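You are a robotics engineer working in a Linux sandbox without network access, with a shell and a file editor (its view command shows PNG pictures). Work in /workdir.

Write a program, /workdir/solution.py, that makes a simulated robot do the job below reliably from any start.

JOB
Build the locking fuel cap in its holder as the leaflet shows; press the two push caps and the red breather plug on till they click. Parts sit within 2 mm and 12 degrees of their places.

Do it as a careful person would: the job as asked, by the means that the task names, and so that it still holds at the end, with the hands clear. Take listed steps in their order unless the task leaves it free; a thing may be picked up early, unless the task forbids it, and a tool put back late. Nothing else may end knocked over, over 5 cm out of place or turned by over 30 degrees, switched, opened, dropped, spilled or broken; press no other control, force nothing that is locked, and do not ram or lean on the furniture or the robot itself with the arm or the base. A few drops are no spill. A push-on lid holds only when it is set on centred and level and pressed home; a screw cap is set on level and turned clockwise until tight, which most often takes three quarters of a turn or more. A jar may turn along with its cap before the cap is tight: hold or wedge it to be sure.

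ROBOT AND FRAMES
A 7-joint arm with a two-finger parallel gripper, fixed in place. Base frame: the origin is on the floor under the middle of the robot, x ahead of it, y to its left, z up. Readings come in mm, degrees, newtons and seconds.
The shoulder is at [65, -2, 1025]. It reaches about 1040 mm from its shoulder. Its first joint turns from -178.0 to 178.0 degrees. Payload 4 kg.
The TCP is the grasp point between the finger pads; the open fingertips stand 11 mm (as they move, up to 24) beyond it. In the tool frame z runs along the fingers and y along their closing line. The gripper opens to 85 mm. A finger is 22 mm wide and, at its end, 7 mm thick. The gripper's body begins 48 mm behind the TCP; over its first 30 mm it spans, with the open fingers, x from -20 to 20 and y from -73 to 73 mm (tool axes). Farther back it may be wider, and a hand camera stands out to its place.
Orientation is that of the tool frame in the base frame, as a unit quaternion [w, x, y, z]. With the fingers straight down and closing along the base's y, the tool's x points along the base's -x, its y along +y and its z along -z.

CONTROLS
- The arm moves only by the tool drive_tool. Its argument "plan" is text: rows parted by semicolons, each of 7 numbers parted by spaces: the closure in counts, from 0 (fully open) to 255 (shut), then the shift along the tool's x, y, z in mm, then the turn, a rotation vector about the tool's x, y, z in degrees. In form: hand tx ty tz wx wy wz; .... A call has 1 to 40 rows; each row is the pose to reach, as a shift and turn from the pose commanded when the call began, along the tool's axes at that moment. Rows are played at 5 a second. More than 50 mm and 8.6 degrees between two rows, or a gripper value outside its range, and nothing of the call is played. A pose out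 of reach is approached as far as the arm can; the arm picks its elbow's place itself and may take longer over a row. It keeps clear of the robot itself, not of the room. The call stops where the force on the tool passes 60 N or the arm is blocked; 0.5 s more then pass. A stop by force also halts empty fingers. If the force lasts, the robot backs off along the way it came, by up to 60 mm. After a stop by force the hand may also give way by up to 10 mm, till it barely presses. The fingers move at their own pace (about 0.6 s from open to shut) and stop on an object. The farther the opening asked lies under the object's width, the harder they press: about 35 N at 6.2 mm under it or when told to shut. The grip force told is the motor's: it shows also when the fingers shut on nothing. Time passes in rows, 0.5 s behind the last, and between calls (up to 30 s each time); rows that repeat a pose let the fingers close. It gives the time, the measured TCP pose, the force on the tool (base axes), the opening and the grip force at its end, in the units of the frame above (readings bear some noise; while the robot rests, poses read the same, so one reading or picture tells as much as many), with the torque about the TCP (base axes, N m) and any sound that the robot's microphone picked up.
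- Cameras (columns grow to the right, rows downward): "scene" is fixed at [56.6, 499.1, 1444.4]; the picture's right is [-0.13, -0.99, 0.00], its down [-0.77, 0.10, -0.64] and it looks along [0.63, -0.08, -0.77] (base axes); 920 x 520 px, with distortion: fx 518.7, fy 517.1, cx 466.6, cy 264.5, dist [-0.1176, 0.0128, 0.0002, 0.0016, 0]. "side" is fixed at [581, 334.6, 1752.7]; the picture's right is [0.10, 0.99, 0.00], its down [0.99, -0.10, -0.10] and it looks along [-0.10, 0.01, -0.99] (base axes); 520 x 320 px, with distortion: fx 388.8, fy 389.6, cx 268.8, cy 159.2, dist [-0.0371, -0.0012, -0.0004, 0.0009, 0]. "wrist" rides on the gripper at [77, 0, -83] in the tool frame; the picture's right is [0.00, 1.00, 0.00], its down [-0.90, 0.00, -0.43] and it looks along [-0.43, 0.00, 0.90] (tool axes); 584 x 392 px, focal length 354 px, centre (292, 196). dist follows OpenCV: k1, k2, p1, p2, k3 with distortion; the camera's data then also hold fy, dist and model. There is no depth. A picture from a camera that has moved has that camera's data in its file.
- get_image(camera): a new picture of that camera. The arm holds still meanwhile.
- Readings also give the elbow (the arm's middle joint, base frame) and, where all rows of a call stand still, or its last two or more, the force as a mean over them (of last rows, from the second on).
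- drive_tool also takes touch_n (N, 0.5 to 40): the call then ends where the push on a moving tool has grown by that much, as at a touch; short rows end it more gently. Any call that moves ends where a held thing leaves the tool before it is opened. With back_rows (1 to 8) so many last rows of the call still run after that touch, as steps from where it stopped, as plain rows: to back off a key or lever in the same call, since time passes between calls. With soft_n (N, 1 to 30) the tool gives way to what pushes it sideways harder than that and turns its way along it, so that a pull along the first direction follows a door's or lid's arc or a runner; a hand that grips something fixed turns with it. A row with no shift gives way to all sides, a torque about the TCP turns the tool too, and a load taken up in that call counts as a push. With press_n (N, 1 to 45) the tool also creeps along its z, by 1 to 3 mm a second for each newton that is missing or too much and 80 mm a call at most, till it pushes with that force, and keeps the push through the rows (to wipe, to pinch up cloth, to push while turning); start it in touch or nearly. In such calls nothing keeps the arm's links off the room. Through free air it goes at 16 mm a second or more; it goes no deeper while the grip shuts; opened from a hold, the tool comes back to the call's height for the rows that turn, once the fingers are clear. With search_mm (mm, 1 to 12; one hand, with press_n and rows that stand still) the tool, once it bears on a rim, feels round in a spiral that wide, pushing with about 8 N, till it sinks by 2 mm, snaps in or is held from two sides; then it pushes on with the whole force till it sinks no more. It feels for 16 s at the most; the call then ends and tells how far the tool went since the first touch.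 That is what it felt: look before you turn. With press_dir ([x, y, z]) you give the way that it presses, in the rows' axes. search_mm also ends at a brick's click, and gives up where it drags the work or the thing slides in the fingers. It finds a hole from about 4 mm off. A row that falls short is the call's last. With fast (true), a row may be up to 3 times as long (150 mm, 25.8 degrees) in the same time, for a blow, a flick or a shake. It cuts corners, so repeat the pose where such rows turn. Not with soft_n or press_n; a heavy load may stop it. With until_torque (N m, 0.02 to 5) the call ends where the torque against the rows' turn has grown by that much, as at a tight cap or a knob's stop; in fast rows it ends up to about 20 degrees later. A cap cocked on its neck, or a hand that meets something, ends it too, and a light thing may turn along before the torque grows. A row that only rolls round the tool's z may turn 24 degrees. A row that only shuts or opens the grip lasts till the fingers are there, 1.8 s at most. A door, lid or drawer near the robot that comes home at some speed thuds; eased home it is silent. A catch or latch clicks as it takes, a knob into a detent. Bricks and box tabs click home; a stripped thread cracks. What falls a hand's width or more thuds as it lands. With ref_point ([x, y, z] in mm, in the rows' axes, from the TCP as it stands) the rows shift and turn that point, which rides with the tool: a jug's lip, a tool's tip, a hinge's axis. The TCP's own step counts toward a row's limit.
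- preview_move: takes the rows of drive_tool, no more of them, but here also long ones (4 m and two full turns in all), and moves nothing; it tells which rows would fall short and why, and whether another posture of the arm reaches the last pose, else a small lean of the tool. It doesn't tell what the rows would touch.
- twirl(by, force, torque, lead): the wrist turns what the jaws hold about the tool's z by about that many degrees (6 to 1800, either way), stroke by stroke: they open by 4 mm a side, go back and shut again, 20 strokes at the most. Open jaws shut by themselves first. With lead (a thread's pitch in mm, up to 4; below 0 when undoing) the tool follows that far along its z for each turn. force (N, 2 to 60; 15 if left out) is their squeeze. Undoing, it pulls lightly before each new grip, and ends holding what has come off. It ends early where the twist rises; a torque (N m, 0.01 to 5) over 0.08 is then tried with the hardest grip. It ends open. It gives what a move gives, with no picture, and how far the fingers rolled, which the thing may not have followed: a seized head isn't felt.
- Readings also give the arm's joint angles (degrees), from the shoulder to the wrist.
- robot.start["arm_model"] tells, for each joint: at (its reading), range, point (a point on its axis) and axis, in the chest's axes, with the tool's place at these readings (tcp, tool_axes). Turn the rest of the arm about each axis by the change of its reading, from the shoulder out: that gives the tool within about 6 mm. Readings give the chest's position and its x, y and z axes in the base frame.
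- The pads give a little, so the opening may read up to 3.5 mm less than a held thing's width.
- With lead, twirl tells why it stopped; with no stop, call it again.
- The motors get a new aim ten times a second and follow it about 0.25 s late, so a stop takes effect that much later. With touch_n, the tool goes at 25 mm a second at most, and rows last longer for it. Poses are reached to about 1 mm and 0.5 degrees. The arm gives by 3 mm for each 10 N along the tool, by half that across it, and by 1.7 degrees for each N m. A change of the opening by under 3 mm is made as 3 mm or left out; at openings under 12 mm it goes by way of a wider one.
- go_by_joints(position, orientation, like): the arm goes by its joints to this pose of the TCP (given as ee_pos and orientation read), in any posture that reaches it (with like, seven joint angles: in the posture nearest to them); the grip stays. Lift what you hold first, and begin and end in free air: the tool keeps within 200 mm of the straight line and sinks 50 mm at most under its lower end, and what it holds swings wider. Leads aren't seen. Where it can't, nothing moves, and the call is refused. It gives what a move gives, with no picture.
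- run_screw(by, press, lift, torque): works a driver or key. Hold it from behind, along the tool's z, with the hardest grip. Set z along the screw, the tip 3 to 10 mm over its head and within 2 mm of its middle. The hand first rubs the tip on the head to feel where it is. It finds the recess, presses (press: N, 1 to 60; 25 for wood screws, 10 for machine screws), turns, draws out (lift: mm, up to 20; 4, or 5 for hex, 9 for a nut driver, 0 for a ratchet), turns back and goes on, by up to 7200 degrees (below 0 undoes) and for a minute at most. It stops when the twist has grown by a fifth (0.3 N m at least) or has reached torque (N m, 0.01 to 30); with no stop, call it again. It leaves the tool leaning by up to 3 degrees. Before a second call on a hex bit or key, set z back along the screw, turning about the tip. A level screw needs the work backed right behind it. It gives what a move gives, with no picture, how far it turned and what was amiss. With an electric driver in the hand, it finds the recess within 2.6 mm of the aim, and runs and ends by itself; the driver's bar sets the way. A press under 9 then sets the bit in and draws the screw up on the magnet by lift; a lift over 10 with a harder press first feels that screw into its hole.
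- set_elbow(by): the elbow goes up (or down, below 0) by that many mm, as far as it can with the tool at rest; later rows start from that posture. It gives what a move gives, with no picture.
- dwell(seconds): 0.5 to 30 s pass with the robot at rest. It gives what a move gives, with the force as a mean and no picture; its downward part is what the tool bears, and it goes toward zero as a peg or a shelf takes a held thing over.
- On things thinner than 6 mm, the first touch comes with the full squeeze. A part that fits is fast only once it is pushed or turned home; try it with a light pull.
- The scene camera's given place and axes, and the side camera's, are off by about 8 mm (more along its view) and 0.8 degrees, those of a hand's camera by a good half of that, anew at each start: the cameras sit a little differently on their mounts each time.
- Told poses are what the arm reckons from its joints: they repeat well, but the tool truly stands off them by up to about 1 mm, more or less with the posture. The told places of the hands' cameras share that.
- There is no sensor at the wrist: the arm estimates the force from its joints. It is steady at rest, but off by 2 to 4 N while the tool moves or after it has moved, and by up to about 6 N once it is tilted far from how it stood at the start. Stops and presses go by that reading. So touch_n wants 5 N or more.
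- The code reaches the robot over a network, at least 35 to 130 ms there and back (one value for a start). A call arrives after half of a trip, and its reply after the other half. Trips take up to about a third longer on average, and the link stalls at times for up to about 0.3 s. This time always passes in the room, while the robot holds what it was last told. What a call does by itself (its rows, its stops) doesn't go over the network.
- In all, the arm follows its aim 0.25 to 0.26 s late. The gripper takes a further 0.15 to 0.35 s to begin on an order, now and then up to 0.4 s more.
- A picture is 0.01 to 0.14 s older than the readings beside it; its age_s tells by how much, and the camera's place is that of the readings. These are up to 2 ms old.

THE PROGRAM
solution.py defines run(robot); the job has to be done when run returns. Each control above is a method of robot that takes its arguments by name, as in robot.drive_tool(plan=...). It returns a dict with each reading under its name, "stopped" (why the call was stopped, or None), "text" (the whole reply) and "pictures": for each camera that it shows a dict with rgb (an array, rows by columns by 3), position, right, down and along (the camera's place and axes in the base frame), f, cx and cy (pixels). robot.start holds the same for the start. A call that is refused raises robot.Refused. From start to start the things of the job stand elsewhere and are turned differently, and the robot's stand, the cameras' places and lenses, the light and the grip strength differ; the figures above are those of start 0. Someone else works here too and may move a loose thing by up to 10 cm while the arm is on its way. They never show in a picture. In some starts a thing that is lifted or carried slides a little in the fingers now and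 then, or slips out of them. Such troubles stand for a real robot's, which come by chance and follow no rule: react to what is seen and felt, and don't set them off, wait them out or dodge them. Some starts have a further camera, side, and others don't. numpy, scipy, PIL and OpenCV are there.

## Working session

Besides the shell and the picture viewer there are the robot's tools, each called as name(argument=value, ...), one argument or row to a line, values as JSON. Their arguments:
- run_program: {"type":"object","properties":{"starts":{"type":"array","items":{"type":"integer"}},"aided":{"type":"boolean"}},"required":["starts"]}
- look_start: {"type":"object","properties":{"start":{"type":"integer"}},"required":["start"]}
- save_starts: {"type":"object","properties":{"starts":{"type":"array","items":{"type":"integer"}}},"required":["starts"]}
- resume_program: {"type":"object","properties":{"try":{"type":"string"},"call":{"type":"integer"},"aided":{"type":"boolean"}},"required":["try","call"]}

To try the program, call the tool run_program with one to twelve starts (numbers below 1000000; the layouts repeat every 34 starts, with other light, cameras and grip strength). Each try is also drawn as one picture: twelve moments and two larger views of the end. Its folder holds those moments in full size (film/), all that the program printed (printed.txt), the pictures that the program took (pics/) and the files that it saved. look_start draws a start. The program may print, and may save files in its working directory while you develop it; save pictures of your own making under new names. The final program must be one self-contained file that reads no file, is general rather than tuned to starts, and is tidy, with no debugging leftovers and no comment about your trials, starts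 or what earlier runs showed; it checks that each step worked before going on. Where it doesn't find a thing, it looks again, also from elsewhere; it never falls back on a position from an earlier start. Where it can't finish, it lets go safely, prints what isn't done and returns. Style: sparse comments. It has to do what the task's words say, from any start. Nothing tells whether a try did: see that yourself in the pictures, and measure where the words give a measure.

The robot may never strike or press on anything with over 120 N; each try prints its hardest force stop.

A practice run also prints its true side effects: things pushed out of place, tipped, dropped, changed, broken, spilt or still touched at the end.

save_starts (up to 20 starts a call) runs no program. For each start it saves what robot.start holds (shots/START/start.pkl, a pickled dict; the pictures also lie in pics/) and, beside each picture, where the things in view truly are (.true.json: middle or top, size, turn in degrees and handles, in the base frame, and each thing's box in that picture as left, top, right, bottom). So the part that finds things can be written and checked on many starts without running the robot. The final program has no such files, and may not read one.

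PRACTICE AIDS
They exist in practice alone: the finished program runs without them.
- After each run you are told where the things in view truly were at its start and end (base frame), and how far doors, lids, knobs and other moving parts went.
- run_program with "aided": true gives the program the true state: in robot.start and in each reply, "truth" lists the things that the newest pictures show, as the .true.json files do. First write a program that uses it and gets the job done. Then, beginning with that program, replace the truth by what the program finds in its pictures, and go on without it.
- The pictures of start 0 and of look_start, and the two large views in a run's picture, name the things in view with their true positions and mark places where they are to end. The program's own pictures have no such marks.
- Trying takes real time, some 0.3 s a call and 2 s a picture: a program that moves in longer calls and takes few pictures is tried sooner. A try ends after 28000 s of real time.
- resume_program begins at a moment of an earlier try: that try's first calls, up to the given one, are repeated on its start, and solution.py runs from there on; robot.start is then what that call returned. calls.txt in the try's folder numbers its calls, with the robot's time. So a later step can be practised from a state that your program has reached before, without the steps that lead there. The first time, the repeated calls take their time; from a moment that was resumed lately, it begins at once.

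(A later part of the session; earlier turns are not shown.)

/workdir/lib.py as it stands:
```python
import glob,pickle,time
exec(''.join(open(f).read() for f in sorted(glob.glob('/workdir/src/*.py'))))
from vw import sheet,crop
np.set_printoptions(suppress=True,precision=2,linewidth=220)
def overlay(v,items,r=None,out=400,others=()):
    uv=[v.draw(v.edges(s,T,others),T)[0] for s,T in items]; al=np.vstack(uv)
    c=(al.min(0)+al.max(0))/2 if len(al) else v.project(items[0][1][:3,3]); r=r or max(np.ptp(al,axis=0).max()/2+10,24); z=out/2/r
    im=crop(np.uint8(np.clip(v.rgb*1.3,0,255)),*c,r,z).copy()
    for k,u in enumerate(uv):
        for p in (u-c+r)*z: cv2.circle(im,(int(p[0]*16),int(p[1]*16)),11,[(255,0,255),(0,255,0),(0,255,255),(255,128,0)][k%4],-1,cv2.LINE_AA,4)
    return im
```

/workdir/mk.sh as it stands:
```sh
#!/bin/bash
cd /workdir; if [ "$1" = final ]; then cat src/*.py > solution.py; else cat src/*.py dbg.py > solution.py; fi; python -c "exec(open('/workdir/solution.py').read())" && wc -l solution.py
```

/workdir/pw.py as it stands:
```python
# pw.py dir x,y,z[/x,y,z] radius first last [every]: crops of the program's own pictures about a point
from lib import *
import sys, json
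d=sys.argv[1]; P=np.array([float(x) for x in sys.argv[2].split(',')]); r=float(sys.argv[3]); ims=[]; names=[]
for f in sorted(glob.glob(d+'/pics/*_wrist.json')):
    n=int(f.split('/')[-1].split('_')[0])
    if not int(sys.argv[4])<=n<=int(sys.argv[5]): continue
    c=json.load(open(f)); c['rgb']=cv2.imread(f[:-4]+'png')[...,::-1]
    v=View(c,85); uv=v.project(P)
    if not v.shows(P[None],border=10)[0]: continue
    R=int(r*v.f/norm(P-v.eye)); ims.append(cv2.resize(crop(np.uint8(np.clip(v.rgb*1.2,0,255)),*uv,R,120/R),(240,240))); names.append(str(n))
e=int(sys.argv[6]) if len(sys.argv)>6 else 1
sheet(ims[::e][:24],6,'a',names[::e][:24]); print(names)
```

```bash
cd /workdir && cat src/g_scene.py
```

```text
class Part:
    def __init__(self, kind, T, score=0.0):
        self.kind, self.T, self.score = kind, T, score

    @property
    def middle(self):
        return apply(self.T, self.kind.middle)

    @property
    def points(self):
        return apply(self.T, self.kind.hull)

    @property
    def tilt(self):
        return angle_between(self.T[:3, 2], Z)


class Block:
    """An obstacle: the upright convex prism round some points."""

    def __init__(self, points, T=np.eye(4)):
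        points = apply(T, points)
        self.ways = apply(spin(Z, yaw_of(T)), circle(1, 0, 24))[:, :2].T
        self.reach, self.top = (points[:, :2] @ self.ways).max(0), points[:, 2].max()
        self.centre = points[:, :2].mean(0)
        self.radius = 1.01 * norm(points[:, :2] - self.centre).max()

    def rise(self, points, margin):
        near = (points[:, :2] @ self.ways - self.reach).max(1) < margin
        return (self.top - points[near, 2]).max(initial=-np.inf)


class Chart:
    """The views' colours laid out on a level plane round the holder."""
    CELL, CELLS = 3.0, 400

    def __init__(self, views, scene, height):
        steps = (np.arange(self.CELLS) - self.CELLS // 2) * self.CELL
        self.points = np.dstack([*np.meshgrid(steps, steps), np.full((self.CELLS,) * 2, height)]) + scene.holder[:3, 3]
        self.tones, nearest = np.full(self.points.shape, np.nan), np.full(self.points.shape[:2], np.inf)
        for view in views:
            seen, tones = view.tones(self.points)
            on_bench = norm(tones[:, :2] - scene.bench_tint) < 0.08
            if on_bench.any():
                distance = norm(self.points[seen] - view.eye)
                tones = tones - np.r_[scene.white, np.median(tones[on_bench, 2])]
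                self.tones[seen] = np.where((distance < nearest[seen])[:, None], tones, self.tones[seen])
                nearest[seen] = np.minimum(distance, nearest[seen])

    def match(self, mask, stamp, yaws):
        """The pose at which a stamp, a function of x and y, agrees best with the mask."""
        signs = np.where(np.isnan(self.tones[..., 0]), 0, mask * 2 - 1).astype(np.float32)
        y, x = np.mgrid[-78:79, -78:79] * self.CELL
        found = []
        for yaw in yaws:
            c, s = np.cos(np.radians(yaw)), np.sin(np.radians(yaw))
            kernel = stamp(c * x + s * y, c * y - s * x)
            kernel = np.where(kernel > 0, 0.5 / (kernel > 0).sum(), 0.5 * kernel / (kernel < 0).sum())
            _, score, _, (col, row) = cv2.minMaxLoc(cv2.filter2D(signs, -1, kernel, borderType=cv2.BORDER_CONSTANT))
            found.append((score, pose(self.points[row, col], Z * yaw)))
        return max(found, key=lambda item: item[0])


def board_stamp(x, y):
    out = np.maximum(abs(x), abs(y)) - 95
    return np.where(abs(out) < 18, -np.sign(out), 0)


def leaflet_stamp(x, y):
    out = np.maximum(-x, abs(y) - 210)
    return np.where((out < 15) & (x < 15), -np.sign(out), 0)


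class Scene:
    """What stands on the bench."""

    def __init__(self, holder, views):
        self.holder, self.bench = holder, holder[2, 3]
        self.white = np.median(tints_at(views, apply(holder, circle(42, 16.7, 40))), 0)
        self.bench_tint = np.median(tints_at(views, apply(holder, circle(90, 0, 40))), 0)
        self.leaflet, self.outline, self.furniture, self.loose, self.decoys = None, None, [], [], []
        self.flats, self.rng = [(holder, (61, 45), PLATE_TOP)], np.random.default_rng(0)
        self.shell, self.assembly = holder @ shift(z=PLATE_TOP), [(SHELL, np.eye(4))]

    @property
    def built(self):
        return [(HOLDER, self.holder)] + [(shape, self.shell @ T) for shape, T in self.assembly]

    def screens(self, part, margin=0):
        """What may hide some of this part, if it is within the margin of its pose."""
        near = [other for other in self.loose if other is not part and norm(other.middle - part.middle) < 80 + margin]
        boards = [(BOARD, T) for T, _, _ in self.flats[1:] if abs(apply(inv(T), part.middle)[:2]).max() < 130 + margin]
        work = self.built if norm(part.middle - self.shell[:3, 3]) < 110 + margin else []
        return [(other.kind.shape, other.T) for other in near] + boards + work

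    def find_furniture(self, views):
        """The bench's outline, the leaflet and the boards."""
        chart = Chart(views, self, 0)
        tint, light = chart.tones[..., :2], chart.tones[..., 2]
        bare = (norm(tint + self.white - self.bench_tint) < 0.07) & (abs(light) < 0.4)
        bare = cv2.morphologyEx(bare.astype(np.uint8), cv2.MORPH_OPEN, np.ones((9, 9))) > 0
        self.outline = cv2.convexHull(chart.points[bare][:, :2].astype(np.float32))
        away = round(heading(self.holder[:3, 3]))
        score, T = chart.match((norm(tint) < 0.09) & (light > 0.05), leaflet_stamp, range(away - 90, away + 90))
        self.leaflet = T if score > 0.3 else None
        chart = Chart(views, self, BOARD_TOP)
        wood, self.flats = norm(chart.tones[..., :2] - WOOD) < 0.13, self.flats[:1]
        for _ in range(2):
            score, T = chart.match(wood, board_stamp, np.arange(0, 90, 1.5))
            if score > 0.4:
                T, _ = fit(views, BOARD, moved(T, -BOARD_TOP * Z), (2, 2, 0.01, 0.01, 0.01, 1))
                self.flats.append((T, (95, 95), BOARD_TOP))
                wood &= abs(apply(inv(T), chart.points)[..., :2]).max(-1) > 100
        self.furniture = [Block(BOARD.lumps[0], T) for T, _, _ in self.flats[1:]]
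        for z in range(0, 265, 24) if self.leaflet is not None else ():
            tier = [(x, y, z + 24) for x in (z * 139 / 265, 190) for y in (-225, 225)]
            self.furniture.append(Block(tier, self.leaflet))

    def obstacles(self, but=None):
        """A function that tells how far points must rise to pass, by a margin, all things but this part."""
        blocks = self.furniture + [Block(lump, T) for shape, T in self.built for lump in shape.lumps]
        blocks += [Block(part.kind.hull, part.T) for part in self.loose if part is not but]
        centres, radii, tops = (np.array(values) for values in zip(*((b.centre, b.radius, b.top) for b in blocks)))

        def rise(points, margin):
            near = cdist(centres, points[:, :2]) < radii[:, None] + margin
            bounds, most = tops - np.where(near, points[:, 2], np.inf).min(1), self.bench - points[:, 2].min()
            for k in np.argsort(-bounds):
                if bounds[k] <= most:
                    break
                most = max(most, blocks[k].rise(points, margin))
            return most
        return rise

    def note(self, part):
        """Lists a loose part, and the pedestal if it lies on one."""
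        self.loose.append(part)
        if part.kind.large and part.tilt < 3 and abs(part.T[2, 3] - self.bench - PEDESTAL_TOP) < 1:
            tiers = [(15, 0)] if part.kind.radius < 22 else [(25.4, 0), (21, 2.5)]
            self.furniture += [Block(circle(r, top, 24), part.T) for r, top in tiers]

    def inside(self, at):
        """How far this place lies from the bench's edge."""
        return cv2.pointPolygonTest(self.outline, (float(at[0]), float(at[1])), True)

    def ground(self, at):
        """The height of the flat top at this place."""
        return self.bench + max([top * (abs(apply(inv(T), at)[:2]) < half).all() for T, half, top in self.flats])

    def levels(self, at, kind):
        """The heights at which a part might rest at about this place."""
        if kind.large and any(norm(abs(apply(inv(T), at)[:2]) - 50) < 14 for T, _, _ in self.flats[1:]):
            return [self.bench + PEDESTAL_TOP]
        return sorted({self.ground(at + step) for step in circle(11, 0, 8)})

    def has_room(self, kind, T, share):
        """Whether at most this share of the part would be inside the work or the bench."""
        points = apply(T, np.vstack([kind.hull[::4], kind.core])) + 1.2 * Z
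        work = self.built if norm((T - self.shell)[:3, 3]) < 70 else []
        sunk = [points[:, 2] < self.bench] + [shape.holds(apply(inv(P), points)) for shape, P in work]
        return np.any(sunk, 0).mean() <= share

    def suits(self, kind, inner, outer):
        """How well the inner tones, among the outer ones, suit the kind. The thin spring takes on the bench's tint."""
        neutrals = [self.white, self.bench_tint] if kind is SPRING else [self.white]
        return np.max([kind.likeness(inner - np.r_[tint, np.median(outer[:, 2])]) for tint in neutrals], 0)

    def likeness(self, views, kind, T):
        """How well the colour at this pose suits the kind, about 1 at best; 0 where there is no room for it."""
        found = []
        for view in views if self.has_room(kind, T, 0.12) else ():
            inner = view.tones(kind.spots(T))[1]
            outer = view.tones(apply(T, kind.middle) + circle(kind.radius + 7, 0))[1]
            if len(inner) > 7 and len(outer) > 3:
                found.append(self.suits(kind, np.median(inner, 0), outer))
        return np.mean(found) * (1 + 0.2 * self.emblems(views, kind, T)) if found else 0.0

    def emblems(self, views, kind, T):
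        return sum(self.colour_share(views, T, *emblem) > 0.15 for emblem in kind.emblems)

    def has_colour(self, view, kind, at):
        """Whether anything close to this point has the kind's colour."""
        disc = np.vstack([circle(r, kind.core[0, 2]) for r in norm(kind.core[0, :2]) + np.arange(-3, 4, 1.5)])
        inner, outer = view.tones(at + disc)[1], view.tones(at + circle(kind.radius + 9, 0))[1]
        return len(outer) > 3 and (self.suits(kind, inner, outer) > 0.5).sum() > 6

    def recognise(self, views, kind, at, radius, others=(), tries=8, enough=1.0):
        """The resting pose near this point on a flat top that suits the views best."""
        best = Part(kind, pose(at))
        for poses in kind.resting_poses(at):
            for match, T in search(views[0], kind.shape, poses, radius, others)[:tries]:
                twin = any(shape is kind.shape and norm((P - T)[:3, 3]) < 8 for shape, P in others)
                if match > 0.15 and not twin and self.likeness(views, kind, T) > 0.2:
                    T, agreement = fit(views, kind.shape, T, (2, 2, 0.01, 0.01, 0.01, 6 if poses[1:] else 0.01), others)
                    found = Part(kind, T, agreement * self.likeness(views, kind, T))
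                    best = max(best, found, key=lambda part: part.score)
            if best.score > enough:
                break
        return best

    def seeds(self, views, large):
        """Places where the views from straight above show a round or a small thing."""
        found, screens = [], [(LEAFLET, self.leaflet)] if self.leaflet is not None else []
        bolts = apply(self.holder, np.c_[BOLTS, np.full(4, PLATE_TOP)])
        for view in views:
            scale = view.f / (view.eye[2] - self.bench - 15)
            if large:
                pixels = peaks(np.max([roundness(view, [r * scale]) for r in (20.6, 21.5, 22.5)], 0), 20 * scale, 0.5)
            else:
                pixels = peaks(busyness(view, 6 * scale), 14 * scale, 0.27)
            for pixel in pixels:
                at = view.at_height(pixel, self.ground(view.at_height(pixel, self.bench + 15)) + 8)
                plain = norm(view.project(bolts) - pixel).min() > 7 * scale and 48 < norm(at - self.holder[:3, 3]) < 540
                if plain and self.inside(at) > 12 and view.shows(at + circle(8, 0), screens).all():
                    found.append((norm(at - view.eye), at))
        places = []
        for _, at in sorted(found, key=lambda item: item[0]):
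            if all(norm(at - other) > 8 for other in places):
                places.append(at)
        return places

    def find_parts(self, views, wanted):
        """Adds the wanted kinds of parts, one for each entry, as far as the views show them. Gives the rest."""
        wanted, seeds = list(wanted), {large: self.seeds(views, large) for large in (True, False)}
        for kinds in ((PLATE, GASKET, SPRING, BODY, COVER), (PLUG, LATCH, CAM, CAP), (BARREL, BODY)):
            found = []
            for at in seeds[kinds[0].large]:
                near = sorted((view for view in views if view.shows(at + circle(12, 0)).all()),
                              key=lambda view: norm(view.eye - at))[:2]
                for z in self.levels(at, kinds[0]) if near and not self.taken(at, 4) else ():
                    place = near[0].at_height(near[0].project(at), z + 8) - 8 * Z
                    for kind in kinds:
                        if kind in wanted and self.has_colour(near[0], kind, place):
                            radius = 8 if kind.large == kinds[0].large else kind.radius
                            found.append(self.recognise(near, kind, place, radius, tries=2, enough=0.55))
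            for part in sorted(found, key=lambda part: -self.credit(part)):
                free = not self.taken(part.middle, part.kind.radius - 2)
                if free and part.kind in wanted and self.credit(part) > 0.15:
                    wanted.remove(part.kind)
                    self.loose.append(part)
        return wanted

    def credit(self, part):
        """A find's score, lessened at a board's corner and where a close look showed nothing before."""
        corners = np.vstack([apply(T, np.c_[CORNERS * half, np.full(4, top)]) for T, half, top in self.flats])
        doubts = sum(kind is part.kind and norm((at - part.middle)[:2]) < 12 for kind, at in self.decoys)
        return part.score * 0.4 ** doubts * (0.6 if norm((corners - part.middle)[:, :2]).min() < 11 else 1)

    def taken(self, at, radius, but=None):
        return any(norm((part.middle - at)[:2]) < part.kind.radius + radius for part in self.loose if part is not but)

    def credible(self, found, least, but=None):
        """Whether a find shows well enough, and isn't a known part taken for another."""
        apart = all(norm((found.middle - part.middle)[:2]) > 8 for part in self.loose if part is not but)
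        return apart and found.score > (0.5 if self.taken(found.middle, -2, but) else least)

    def examine(self, views, part):
        """The part as two close views show it: on a flat top in any attitude, or leaning on something."""
        kind, others = part.kind, self.screens(part)
        levels = {*self.levels(part.middle, kind), *(self.ground(part.middle + step) for step in circle(20, 0, 8))}
        best = max((self.recognise(views, kind, np.r_[part.middle[:2], z], 18, others) for z in levels),
                   key=lambda found: found.score)
        if best.score > 0.8 or best.score < 0.1:
            return best
        leaning, on_edge = self.hunt(views, kind, best.middle, 12, 10, others), kind.large and 45 < best.tilt < 135
        if max(best.score, leaning.score) < 0.62:
            rolled = [best.T @ spin(Z, turn) for turn in range(0, 180, 8) if on_edge]
            again = self.hunt(views, kind, best.middle, 12, 10, others, 2, rolled)
            leaning = max(leaning, again, key=lambda found: found.score)
        turned = angle_between(leaning.T[:3, 2], best.T[:3, 2])
        apart = on_edge or turned > 4 or abs(leaning.middle[2] - best.middle[2]) > 1.5
        return leaning if apart and leaning.score > best.score + 0.07 else best

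    def examine_seat(self, views, kind, seat, depth):
        """The part as it shows on its way into this seat."""
        self.measure_shell(views, [(kind.shape, self.shell @ seat)])
        slack = (1, 1, 1.5, 2, 2, 3 if kind.period else 0.01)
        poses = [seat @ shift(z=z) for z in np.arange(0, depth + 2, 3)] + kind.traps * (kind is SPRING)
        fits = [fit(views, kind.shape, self.shell @ T, slack, self.built) for T in poses]
        T, agreement = max(fits, key=lambda item: item[1] - 0.005 * item[0][2, 3])
        return Part(kind, T, agreement * (kind.mark is None or self.colour_share(views, T, *kind.mark) > 0.15))

    def colour_share(self, views, T, points, tint):
        """The share of these points of a part that show this tint."""
        tints = tints_at(views, apply(T, points)) - self.white
        return tinted(tints, tint).sum() / max(len(tints), 1)

    def over_shell(self, at):
        return norm((at - self.shell[:3, 3])[:2]) < 46

    def hunt(self, views, kind, at, radius, height, others, effort=1, guesses=()):
        """The part within radius of this point and height of its level, where it may be tipped any way."""
        rng, centre, best = self.rng, shift(*kind.middle), []
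        focused = [view.focused(kind, self.white, others) for view in views]
        places = at + Z * rng.uniform(-height, height, ((200 + 10 * int(radius)) * effort, 1))
        reach, steepness = radius, min(effort, 2.5)
        guesses = [*guesses, *(self.shell @ T for T in kind.traps if self.over_shell(at))]
        for spread, fresh in ((0, 30), (14, 15), (9, 8), (6, 0), (4, 0)):
            poses = best + [T @ centre @ pose(turn=rng.normal(0, spread, 3)) @ spin(Z, yaw) @ inv(centre)
                            for T in best for yaw in np.r_[np.zeros(7), rng.uniform(0, 360, 3)]]
            poses += [kind.random_pose(place, rng.uniform(1, steepness), rng) for place in places]
            poses += guesses if spread > 10 else []
            if kind is BODY and best:
                # Its plain underside suits some edges of its top at any yaw, so both sides get a turn.
                poses += [best[0] @ pose(10.9 * Z, 180 * X) @ spin(Z, turn) for turn in range(0, 180, 6)]
            best = [T for T in search_twice(focused, kind.shape, poses, reach)
                    if norm((apply(T, kind.middle) - at)[:2]) < radius + 5 and self.has_room(kind, T, 0.25)]
            best = sorted(best[:25], key=lambda T: -self.emblems(views, kind, T))[:10]
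            reach, places = 5, [apply(T, kind.middle) for T in best] * fresh * effort
        found = [Part(kind, pose(at))]
        for T in best:
            T, _ = fit(views, kind.shape, T, (2, 2, 2, 5, 5, 5 if kind.period else 0.01), others, T[:3, :3])
            first, second = (max(view.agreement(view.edges(kind.shape, T, others), T), 0) for view in views)
            found.append(Part(kind, T, np.sqrt(first * second) * self.likeness(views, kind, T)))
        return max(found, key=lambda part: part.score)

    def set_right(self, view, others):
        """Corrects the view's pose by the holder in it."""
        T, _ = fit([view], HOLDER, self.holder, (0.7, 0.7, 0.2, 0.05, 0.05, 0.2), [*self.built[1:], *others])
        view.cam, view.tool = (self.holder @ inv(T) @ P for P in (view.cam, view.tool))

    def shell_lifted(self, view, others):
        self.set_right(view, others)
        group = Group(self.assembly)
        fits = [fit([view], group, moved(self.shell, Z * z), (0.5, 0.5, 0.5, 1, 1, 2), others) for z in (0, 4, 8)]
        return any(T[2, 3] > self.shell[2, 3] + 2.5 and agreement > fits[0][1] + 0.03 for T, agreement in fits)

    def measure_shell(self, views, others=()):
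        """Measures the shell, which has some play in the holder."""
        for view in views:
            self.set_right(view, others)
        group = Group(self.assembly)
        seen = [(view, view.edges(group, self.shell, others)) for view in views]
        turned = max((self.shell @ spin(Z, turn) for turn in range(-20, 21, 2)),
                     key=lambda T: sum(view.agreement(lines, T) for view, lines in seen))
        fits = [fit(views, group, T, (0.5, 0.5, 0.01, 0.01, 0.01, 2), others) for T in (self.shell, turned)]
        self.shell = fits[int(fits[1][1] > fits[0][1] + 0.01)][0]

    def shell_in(self, view, others):
        """Where the shell is by this view alone."""
        whole = Group([(shape, inv(self.shell) @ T) for shape, T in self.built])
        return fit([view], whole, self.shell, (0.7, 0.7, 0.2, 0.01, 0.01, 0.2), others)
```

```bash
cd /workdir && diff -r src src_v57 && ./mk.sh
```

```text
1932 solution.py
```

run_program(
  starts=[1027],
  aided=true,
)

```text
start 1027: the program ran to its end; ended at 863 s after 529 calls; force stops 0; side effects: none; picture: runs/059_start1027/film.png
truly, at the start (base frame, mm): fuel cap barrel middle [675.0, 406.0, 755.0], turned 164.0 degrees; seal spring middle [382.0, 492.0, 763.0], turned -51.0 degrees; seal plate middle [443.0, 418.0, 761.0], turned -51.0 degrees; rubber gasket middle [307.0, 431.0, 762.0], turned -51.0 degrees; latch body middle [534.0, 555.0, 749.0], turned 179.0 degrees; drive cam middle [804.0, -25.0, 745.0], turned 88.0 degrees; brass latch middle [624.0, 126.0, 757.0], turned -28.0 degrees; brass latch middle [671.0, 92.0, 757.0], turned -42.0 degrees; latch cover middle [634.0, 186.0, 761.0], turned -26.0 degrees; push cap middle [549.0, 109.0, 757.0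], turned 72.0 degrees; push cap middle [601.0, 428.0, 745.0], turned -80.0 degrees; breather plug middle [678.0, 264.0, 747.0], turned 20.0 degrees; latch board middle [648.0, 111.0, 751.0], turned -36.0 degrees; fuel cap shell middle [593.0, 324.0, 771.0], turned -45.0 degrees
truly, at the end (base frame, mm): fuel cap barrel middle [593.0, 324.0, 768.0], turned 137.0 degrees; seal spring middle [593.0, 324.0, 756.0], turned -65.0 degrees; seal plate middle [592.0, 324.0, 760.0], turned -79.0 degrees; rubber gasket middle [593.0, 324.0, 764.0], turned -94.0 degrees; latch body middle [593.0, 324.0, 776.0], turned 138.0 degrees; drive cam middle [593.0, 324.0, 779.0], turned 137.0 degrees; brass latch middle [580.0, 335.0, 779.0], turned 136.0 degrees; brass latch middle [605.0, 313.0, 779.0], turned -42.0 degrees; latch cover middle [593.0, 324.0, 786.0], turned 137.0 degrees; push cap middle [603.0, 335.0, 792.0], turned 115.0 degrees; push cap middle [583.0, 313.0, 792.0], turned -65.0 degrees; breather plug middle [593.0, 324.0, 790.0], turned -3.0 degrees; fuel cap shell middle [593.0, 324.0, 771.0], turned -43.0 degrees; latch board middle [648.0, 112.0, 751.0], turned -36.0 degrees; ring board middle [375.0, 424.0, 751.0], turned -51.0 degrees; leaflet middle [863.0, 468.0, 873.0], turned -52.0 degrees
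Trying again, as a part slipped out.
Trying again, as the cap didn't come up.
The fuel cap is built.
```

```bash
cd /workdir && export OMP_NUM_THREADS=1 OPENBLAS_NUM_THREADS=1 && ls runs/058_start1027/pics/*wrist.png | sed 's/.*\///; s/_wrist.png//' | tr '\n' ' ' && python pw.py runs/058_start1027 655,245,745 45 225 400
```

```text
000 001 007 010 013 015 018 020 022 025 028 030 033 035 038 042 045 049 053 066 069 073 077 080 082 084 095 098 101 104 108 111 115 117 119 129 131 135 137 141 144 147 149 151 161 163 167 169 173 176 179 181 183 185 195 197 212 214 217 220 224 227 230 232 234 244 246 250 252 255 258 270 272 276 279 282 284 286 295 298 301 303 306 309 312 315 317 326 328 331 334 337 340 343 348 350 354 357 363 365 369 372 378 380 383 387 393 395 398 406 408 411 414 420 423 426 433 435 438 446 448 451 458 460 463 471 473 476 483 485 488 496 498 501 508 510 513 521 523 526 533 535 538 546 548 551 558 560 563 570 572 576 583 585 588 595 597 600 608 610 613 620 622 625 632 634 638 ['232', '234', '244', '284', '286', '295', '306', '312', '326', '331', '337', '340', '343', '348', '350', '354', '357', '363', '365', '369', '372', '378', '380', '383', '387', '393', '395', '398']
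```

View /workdir/pics/a.png

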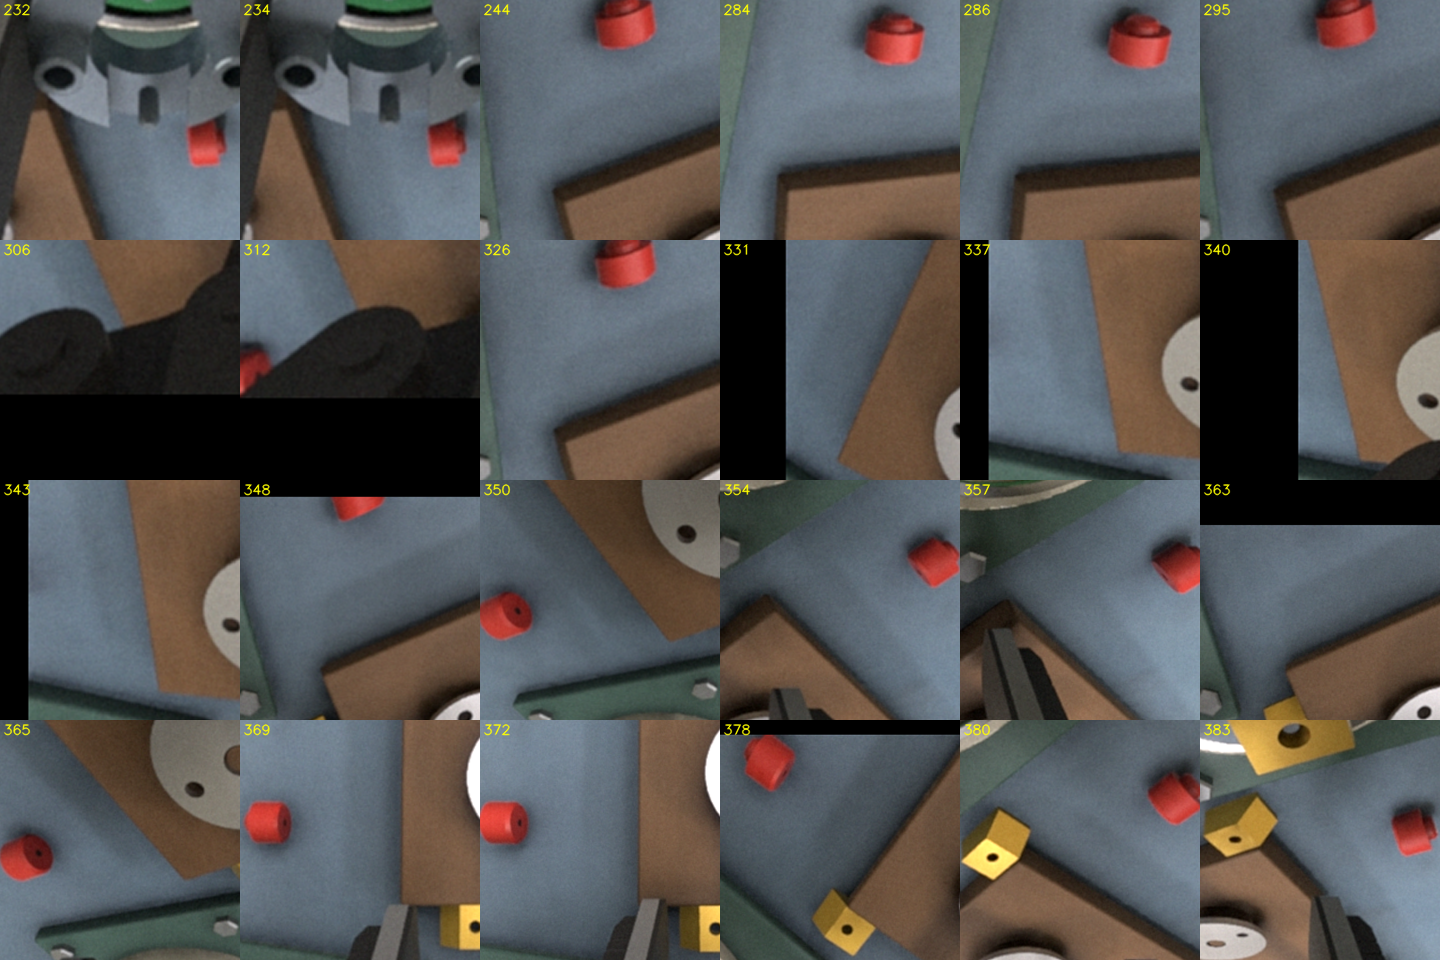

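```bash
cd /workdir && export OMP_NUM_THREADS=1 OPENBLAS_NUM_THREADS=1 && python pw.py runs/058_start1027 628,236,745 55 348 430
```

```text
['348', '350', '354', '357', '363', '365', '369', '372', '378', '380', '383', '387', '393', '395', '398', '406', '408', '411', '414', '420', '423', '426']
```

View /workdir/pics/a.png

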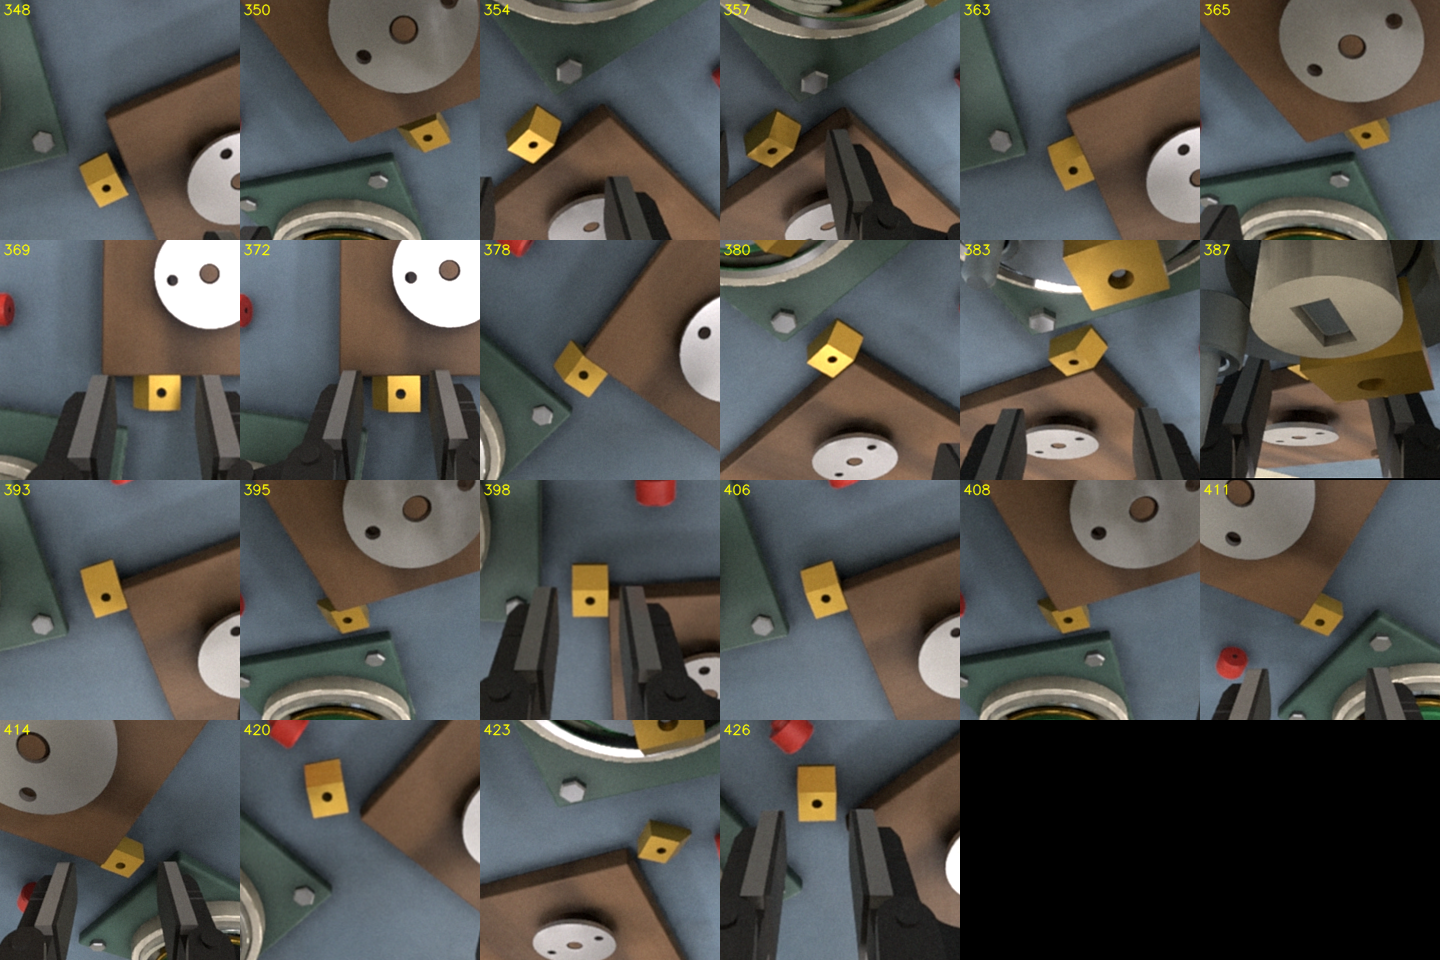

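```bash
cd /workdir && cat src/d_view.py && cat rs.py && cat x13.py && cat ed.py
```

```text
class View:
    """A picture of the hand camera, with the camera's and the tool's pose."""

    def __init__(self, picture, width):
        self.told = pose(picture["position"])
        u, _, v = np.linalg.svd(np.c_[picture["right"], picture["down"], picture["along"]])
        self.told[:3, :3] = u @ v
        self.cam = self.tool = self.told
        self.f, self.centre = picture["f"], np.array([picture["cx"], picture["cy"]]) - 0.5
        self.rgb = picture["rgb"]
        self.size = np.array(self.rgb.shape[1::-1])
        self.fingers = fingers_shape(width)
        self.image = cv2.GaussianBlur(np.sqrt(self.rgb.astype(np.float32) + 6) * 16, (0, 0), 0.7)
        r, g, b = np.moveaxis(np.log((self.image / 16) ** 2 + 2), 2, 0)
        self.tone = np.dstack([r - g, b - g, (r + g + b) / 3])
        gx, gy = (cv2.Sobel(self.image, cv2.CV_32F, *d, scale=0.125) for d in ((1, 0), (0, 1)))
        power = (gx * gx + gy * gy).sum(2)
        self.noise = max(2.5 * np.sqrt(np.percentile(power, 35)), 2.0)
        # Edge directions as doubled angles, so that the sign of an edge doesn't count.
        grain = np.dstack([(gx * gx - gy * gy).sum(2), 2 * (gx * gy).sum(2)])
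        self.grain = (grain / (power + self.noise ** 2)[..., None]).astype(np.float32)

    @property
    def eye(self):
        return self.cam[:3, 3]

    def project(self, points):
        q = apply(inv(self.cam), points)
        return q[..., :2] / np.maximum(q[..., 2:], 1e-3) * self.f + self.centre

    def at_height(self, pixels, z):
        q = (np.asarray(pixels, float) - self.centre) / self.f
        way = q @ self.cam[:3, :2].T + self.cam[:3, 2]
        return self.eye + way * ((z - self.eye[2]) / np.minimum(way[..., 2], -1e-3))[..., None]

    def shows(self, points, others=(), border=3):
        uv = self.project(points)
        seen = ((uv > border) & (uv < self.size - 1 - border)).all(-1)
        for shape, T in [(self.fingers, self.tool), *others]:
            if seen.any():
                seen[seen] = ~shape.hides(apply(inv(T), points[seen]), apply(inv(T), self.eye))
        return seen

    def tones(self, points):
        """Log colours at the points that show: red and blue against green, and brightness."""
        seen = self.shows(points)
        col, row = self.project(points[seen]).round().astype(int).T
        return seen, self.tone[row, col].astype(float)

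    def focused(self, kind, white, known):
        """A copy in which the edges of known things don't count, nor much those away from the kind's colour."""
        expected, view = np.zeros_like(self.grain), copy.copy(self)
        uv, normal = self.draw(self.edges(Group(known), np.eye(4)), np.eye(4))
        for pixel, way in zip(uv.round().astype(int).tolist(), doubled(normal).tolist()):
            cv2.circle(expected, pixel, 2, way, -1)
        tone = self.tone - np.r_[white, 0]
        tone[..., 2] -= cv2.GaussianBlur(tone[..., 2], (0, 0), 25)
        weight = 0.3 + 0.7 * cv2.dilate(cv2.blur(kind.likeness(tone), (3, 3)), np.ones((9, 9)))
        if kind.emblems:
            marked = np.any([tinted(cv2.blur(tone[..., :2], (3, 3)), tint) for _, tint in kind.emblems], 0)
            weight *= 0.3 + 0.7 * (cv2.distanceTransform(np.uint8(~marked), cv2.DIST_L2, 3) < 30)
        novel = self.grain - expected * np.maximum((self.grain * expected).sum(2), 0)[..., None]
        view.grain = (novel * weight[..., None]).astype(np.float32)
        return view

    def edges(self, shape, T, others=()):
        """The model's edges that show here, in the model's frame."""
        lines = shape.edges(apply(inv(T), self.eye))
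        lines = lines[self.shows(apply(T, lines[:, :3]), others)]
        way = apply(inv(T), self.eye) - lines[:, :3]
        return lines[norm(np.cross(way, lines[:, 3:])) > 0.25 * norm(way)]

    def draw(self, lines, T):
        """Pixels of the edges and the normals across them."""
        uv = self.project(apply(T, lines[:, :3]))
        along = self.project(apply(T, lines[:, :3] + 0.1 * lines[:, 3:])) - uv
        return uv, along[:, ::-1] * [-1, 1] / np.maximum(norm(along), 1e-9)[:, None]

    def nearest_edges(self, uv, normal, reach):
        """For each pixel, the offset of the picture's edge along the normal, and its weight."""
        steps = np.arange(-int(6 * reach + 5), int(6 * reach + 5) + 1) / 3
        profile = sample(self.image, uv[:, None] + normal[:, None] * steps[:, None], cv2.INTER_CUBIC)
        slope, steps = norm(profile[:, 4:] - profile[:, :-4]) * 0.75, steps[2:-2]
        left, mid, right = slope[:, :-2], slope[:, 1:-1], slope[:, 2:]
        merit = np.sqrt(mid) * ((mid >= left) & (mid > right)) * np.exp(-0.5 * (steps[1:-1] / reach) ** 2)
        at = np.arange(len(uv)), merit.argmax(1)
        left, mid, right = left[at], mid[at], right[at]
        offset = steps[1:-1][at[1]] + np.clip((left - right) / np.minimum(left - 2 * mid + right, -1e-6), -1, 1) / 6
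        return offset, (merit[at] > 0) * mid ** 2 / (mid ** 2 + 4 * self.noise ** 2)

    def agreement(self, lines, T):
        """How well the picture's edges run along the model's, from -1 to 1."""
        if len(lines) < 12:
            return 0.0
        uv, normal = self.draw(lines, T)
        return float((sample(self.grain, uv[:, None])[:, 0] * doubled(normal)).sum(1).mean())

    def variety(self, shape, T):
        """Near 0 where the model's edges all run one way, so that any straight edge would suit them."""
        normal = self.draw(self.edges(shape, T), T)[1]
        return 1 - norm(doubled(normal).sum(0) / max(len(normal), 1))

    def pull(self, points, normal):
        """Pixels along the normals for each mm that the points move."""
        q = apply(inv(self.cam), points)
        return np.c_[normal, -(normal * q[:, :2]).sum(1) / q[:, 2]] * self.f / q[:, 2:] @ self.cam[:3, :3].T


def sample(image, uv, how=cv2.INTER_LINEAR):
    return cv2.remap(image, uv.astype(np.float32), None, how, borderMode=cv2.BORDER_REPLICATE)


def tints_at(views, points):
    return np.vstack([view.tones(points)[1][:, :2] for view in views])


def tinted(tints, tint):
    return tints @ tint > 0.45 * tint @ tint


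def doubled(normal):
    return np.c_[normal[:, 0] ** 2 - normal[:, 1] ** 2, 2 * normal[:, 0] * normal[:, 1]]


def search(view, shape, poses, radius, others=()):
    """Slides each pose level by up to radius to where it suits the picture; the best come first."""
    found = []
    for T in poses:
        lines = view.edges(shape, T, others)
        if len(lines) < 12:
            continue
        uv, normal = view.draw(lines, T)
        middle = apply(T, lines[:, :3].mean(0))
        reach = int(radius * view.f / norm(middle - view.eye)) + 1
        low = np.floor(uv.min(0)).astype(int) - 1
        size = np.ceil(uv.max(0)).astype(int) + 2 - low
        stamp = np.zeros((size[1], size[0], 2), np.float32)
        cell = np.round(uv - low).astype(int)
        np.add.at(stamp, (cell[:, 1], cell[:, 0]), doubled(normal) / len(uv))
        window = cv2.warpAffine(view.grain, np.c_[np.eye(2), reach - low], tuple(map(int, size + 2 * reach)))
        _, score, _, at = cv2.minMaxLoc(cv2.matchTemplate(window, stamp, cv2.TM_CCORR))
        found.append((score, moved(T, view.at_height(view.project(middle) + at - reach, middle[2]) - middle)))
    return sorted(found, key=lambda item: -item[0])


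def search_twice(views, shape, poses, radius):
    """Searches in the first view, then slides the best poses along its sight till they suit the second."""
    found = []
    for score, T in search(views[0], shape, poses, radius)[:40 + len(poses) // 10]:
        lines, way = views[1].edges(shape, T), T[:3, 3] - views[0].eye
        score *= views[0].variety(shape, T) * views[1].variety(shape, T)
        depths = (moved(T, way / norm(way) * by) for by in np.arange(-12, 12, 0.8))
        found.append(best_of((P, score * views[1].agreement(lines, P)) for P in depths))
    return [T for T, _ in sorted(found, key=lambda item: -item[1])]


def solve(rows, misses, weights, slack, drift, reach):
    """A robust least-squares step; drift is how far the unknowns already are from their prior."""
    step = np.zeros(len(slack))
    for _ in range(4):
        w = weights / (1 + (2.5 * (misses - rows @ step) / reach) ** 2)
        step = np.linalg.solve(rows.T @ (rows * w[:, None]) + np.diag(1 / slack ** 2),
                               rows.T @ (w * misses) - drift / slack ** 2)
    return step


def nudged(T, step, axes=np.eye(3)):
    """The pose shifted, and turned about its own origin, along these axes."""
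    return placed(pose(turn=axes @ step[3:]) @ T, T[:3, 3] + axes @ step[:3])


def slopes(view, lines, T, reach, axes=np.eye(3)):
    """How the edges' pixels follow a nudge of the pose, how far they miss, and their weights."""
    uv, normal = view.draw(lines, T)
    points = apply(T, lines[:, :3])
    pull = view.pull(points, normal)
    rows = np.c_[pull @ axes, np.radians(np.cross(points - T[:3, 3], pull) @ axes)]
    return (rows, *view.nearest_edges(uv, normal, reach))


NARROW, WIDE = (2.5, 1.5, 1.2, 0.9, 0.9), (6, 4, 2.5, 1.5, 1.2, 0.9, 0.9)


def fit(views, shape, prior, slack, others=(), axes=np.eye(3), reaches=NARROW):
    """The pose that lays the model's edges on the pictures', and how well they agree."""
    slack, drift, T = np.array(slack, float), np.zeros(6), prior
    for k, reach in enumerate(reaches):
        if k % 2 == 0 and k < len(reaches) - 1:
            seen = [(view, view.edges(shape, T, others)) for view in views]
            seen = [(view, lines) for view, lines in seen if len(lines) >= 12]
        if not seen:
            return prior, 0.0
        data = zip(*(slopes(view, lines, T, reach, axes) for view, lines in seen))
        drift += solve(*map(np.concatenate, data), slack, drift, reach)
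        T = nudged(prior, drift, axes)
    return T, np.mean([view.agreement(lines, T) for view, lines in seen])


def best_of(fits):
    return max(fits, key=lambda item: item[1], default=(None, 0.0))


# real scene of a logged run at a picture index
from rl import *
class R: pass
def real(run,st,i):
    L=shots(run,st); idx=[k for k,l in enumerate(L) if l['tag']=='set_up']; fin=L[idx[-1]+1]; fault=inv(mk(fin).told)@fin['cam']
    V=[mk(L[k]) for k in idx if abs(L[k]['along'][2])>.995]
    for v in V: v.cam=v.told@fault
    S=Scene(fin['holder'],V[-5:]); S.find_furniture(V[-5:]); l=L[i]; S.shell=l['shell']
    S.assembly=[(sh,T) for sh,T in zip([SHELL]+[s.kind.shape for s in STEPS],l['assembly'])]
    r=R(); f='shots/%s/start.pkl'%st; r.start=pickle.load(open(f if glob.glob(f) else 'shots/0/start.pkl','rb')); a=Arm(r)
    a.aim=a.now=l['tool']; a.reply=dict(a.reply); a.reply['joint angles']=[0]*6+[a.posture(a.aim)[2]]
    return L,S,Hand(a,None,S)

_su = Job.set_up
def _su2(j):
    fp = Scene.find_parts; j.todo = list(STEPS[4:])
    Scene.find_parts = lambda s, v, w: fp(s, v, [x.kind for x in j.todo])
    _su(j); Scene.find_parts = fp
    j.scene.assembly += [(s.kind.shape, s.seats[0]) for s in STEPS[:4]]
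Job.set_up = _su2
def sub(f,a,b):
    f='/workdir/'+(f if f.endswith('.py') else [g for g in __import__('glob').glob('src/%s_*.py'%f,root_dir='/workdir')][0])
    s=open(f).read(); assert s.count(a)==1,(f,a,s.count(a)); open(f,'w').write(s.replace(a,b))
```

```bash
cd /workdir && cat src/f_eye.py | head -50; cat lib.py | head -40; cat mx.sh; grep -n "didn't come up" -B14 -A12 runs/059_start1027/log.txt | cut -c1-230
```

```text
class Eye:
    """The hand camera: takes views, and learns how it truly sits on the hand."""

    def __init__(self, arm):
        self.arm, self.fault, self.mounts = arm, np.eye(4), []
        self.look()

    def look(self):
        view = View(self.arm.robot.get_image(camera="wrist")["pictures"]["wrist"], self.arm.width)
        self.mounts.append(inv(self.arm.now) @ view.told)
        self.mount = pose(*np.median([(T[:3, 3], turn_of(T)) for T in self.mounts], 0))
        view.cam, view.tool = view.told @ self.fault, view.told @ inv(self.mount)
        return view

    def viewpoint(self, at, distance, yaw, tilt=0, lean=(0, 0, 0)):
        """The tool pose that shows this point in the picture's middle at this distance."""
        T = hand_pose((0, 0, 0), yaw, lean) @ spin(Y, tilt)
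        return placed(T, at - apply(T @ self.mount @ self.fault, Z * distance))

    def sight_fingertips(self, views):
        """The point between the fully open fingertips, in the camera's frame."""
        tip, edges = fingertip(OPEN), Shape()
        for y in (-OPEN / 2, OPEN / 2):
            edges.line((-7, y, tip), (7, y, tip))
        slack, drift = np.array([0.01, 5, 5, 0.01, 0.01, 0.01]), np.zeros(6)
        for reach in (9, 9, *WIDE):
            data = zip(*(slopes(view, np.vstack(edges.lines), view.tool @ pose(drift[:3]), reach, view.tool[:3, :3])
                         for view in views))
            drift += solve(*map(np.concatenate, data), slack, drift, reach)
        return apply(inv(self.mount @ self.fault), drift[:3] + Z * tip)

    def calibrate(self, sightings, holder, tips=None):
        """Sightings are views with the holder's pose in the camera's frame. Gives the holder's pose."""
        def misses(x):
            fault = pose(x[:3], x[3:6])
            out = [x[:3] / (4, 4, 8), x[3:6] / 0.4]
            if tips is not None:
                out.append((apply(self.mount @ fault, tips) - Z * fingertip(OPEN))[1:] / 0.15)
            for view, seen in sightings:
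                reckoned = inv(view.told @ fault) @ pose(x[6:9], Z * x[9])
                far = max(norm(seen[:3, 3]) / 200, 1)
                out.append((apply(reckoned, 12 * Z) - apply(seen, 12 * Z)) / (0.25 * far, 0.25 * far, 0.4 * far ** 2))
                out.append(turn_of(inv(reckoned) @ seen) / (0.8, 0.8, 0.2))
            return np.concatenate(out)
        best = least_squares(misses, np.r_[np.zeros(6), holder[:3, 3], yaw_of(holder)], loss="soft_l1")
        self.fault = pose(best.x[:3], best.x[3:6])
        for view, _ in sightings:
            view.cam = view.told @ self.fault
import glob,pickle,time
exec(''.join(open(f).read() for f in sorted(glob.glob('/workdir/src/*.py'))))
from vw import sheet,crop
np.set_printoptions(suppress=True,precision=2,linewidth=220)
def overlay(v,items,r=None,out=400,others=()):
    uv=[v.draw(v.edges(s,T,others),T)[0] for s,T in items]; al=np.vstack(uv)
    c=(al.min(0)+al.max(0))/2 if len(al) else v.project(items[0][1][:3,3]); r=r or max(np.ptp(al,axis=0).max()/2+10,24); z=out/2/r
    im=crop(np.uint8(np.clip(v.rgb*1.3,0,255)),*c,r,z).copy()
    for k,u in enumerate(uv):
        for p in (u-c+r)*z: cv2.circle(im,(int(p[0]*16),int(p[1]*16)),11,[(255,0,255),(0,255,0),(0,255,255),(255,128,0)][k%4],-1,cv2.LINE_AA,4)
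    return im
cd /workdir; cat src/*.py dbg.py x9.py > solution.py; echo "SEED, WAY, SEAT = $1, $2, $3" >> solution.py; sed -i 's/print("Trying again, as %s." % trouble)/pass/' solution.py
482- 368   612  advance ======== 8 cover
483- 373   621      measure_shell fit pic 113 q 0.72 d [0.07 0.23 0.  ] r [-0.   -0.   -0.03]
484- 373   621      measure_shell fit pic 113 q 0.72 d [0.07 0.23 0.  ] r [-0.   -0.   -0.03]
485- 373   621    examine_seat -> 0.82 d [-0.03  0.16  0.37] tilt 0 pic 113 TRUE d[-0.3  0.5  0.4] yaw 138.0 tilt 0 foot 785.0
486- 373   621  advance ======== 9 cap
487- 378   629    examine -> cap 0.87 at [548.41 109.13 751.97] yaw 0 tilt 0 TRUE d[ 0.6 -0.1  0.2] yaw 71.0 tilt 0 foot 752.0 pic 115
488- 378   629   take tilt 0 yaw -165 open 26 give 1.5 cost 3 swing 0 posture [230.69  40.96   2.41]
489- 381   635    take fit pic 116 q 0.83 d [-0.18 -0.14 -0.  ] r [ 0.  0. -0.]
490- 381   635    take fit pic 116 q 0.83 d [ 0.3   0.26 -0.  ] r [ 0.  0. -0.]
491- 383   638    . {'touch_n': 8} z 780.0 F [-2.2, 0.3, 6.5] w 26.0  
492- 384   638    take fit pic 117 q 0.82 d [ 0.21  0.28 -0.  ] r [ 0.  0. -0.]
493- 384   638    take fit pic 117 q 0.82 d [ 0.21  0.28 -0.  ] r [ 0.  0. -0.]
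494- 385   639     grip 2.8 -> w 11.6 f 36.0 z 780.8
495- 386   640    . {} z 797.7 F [-2.3, -1.8, -3.2] w 2.1 stopped in row 3: the held thing left the tool; the commanded pose is now the measured one ['stopped in row 3: the held thing left the tool; the commanded pose is now the m
496: 386   640    TROUBLE the cap didn't come up pic 117
497- 386   640  recover 
498- 387   641  advance ======== 9 cap
499- 392   648    examine -> cap 0.85 at [547.67 112.47 751.97] yaw -0 tilt 0 TRUE d[ 0.3 -0.5  0.2] yaw 82.0 tilt 0 foot 752.0 pic 119
500- 392   648   take tilt 0 yaw -165 open 26 give 1.5 cost 3 swing 0 posture [230.67  40.97   2.02]
501- 395   654    take fit pic 120 q 0.82 d [-0.09  0.13 -0.  ] r [ 0.  0. -0.]
502- 395   654    take fit pic 120 q 0.82 d [-0.09  0.13 -0.  ] r [ 0.  0. -0.]
503- 397   656    . {'touch_n': 8} z 780.1 F [-2.4, 1.7, 5.4] w 25.3  
504- 398   656    take fit pic 121 q 0.80 d [-0.13  0.03 -0.  ] r [0. 0. 0.]
505- 398   656    take fit pic 121 q 0.80 d [ 0.28  0.02 -0.  ] r [0. 0. 0.]
506- 399   658     grip 2.8 -> w 11.2 f 31.8 z 780.6
507- 400   659   take -> w 11.2 f 32.7
508- 401   659    measure_load fit pic 122 q 0.59 d [ 0.05 -0.27 -0.  ] r [ 0.  0. -0.]
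```

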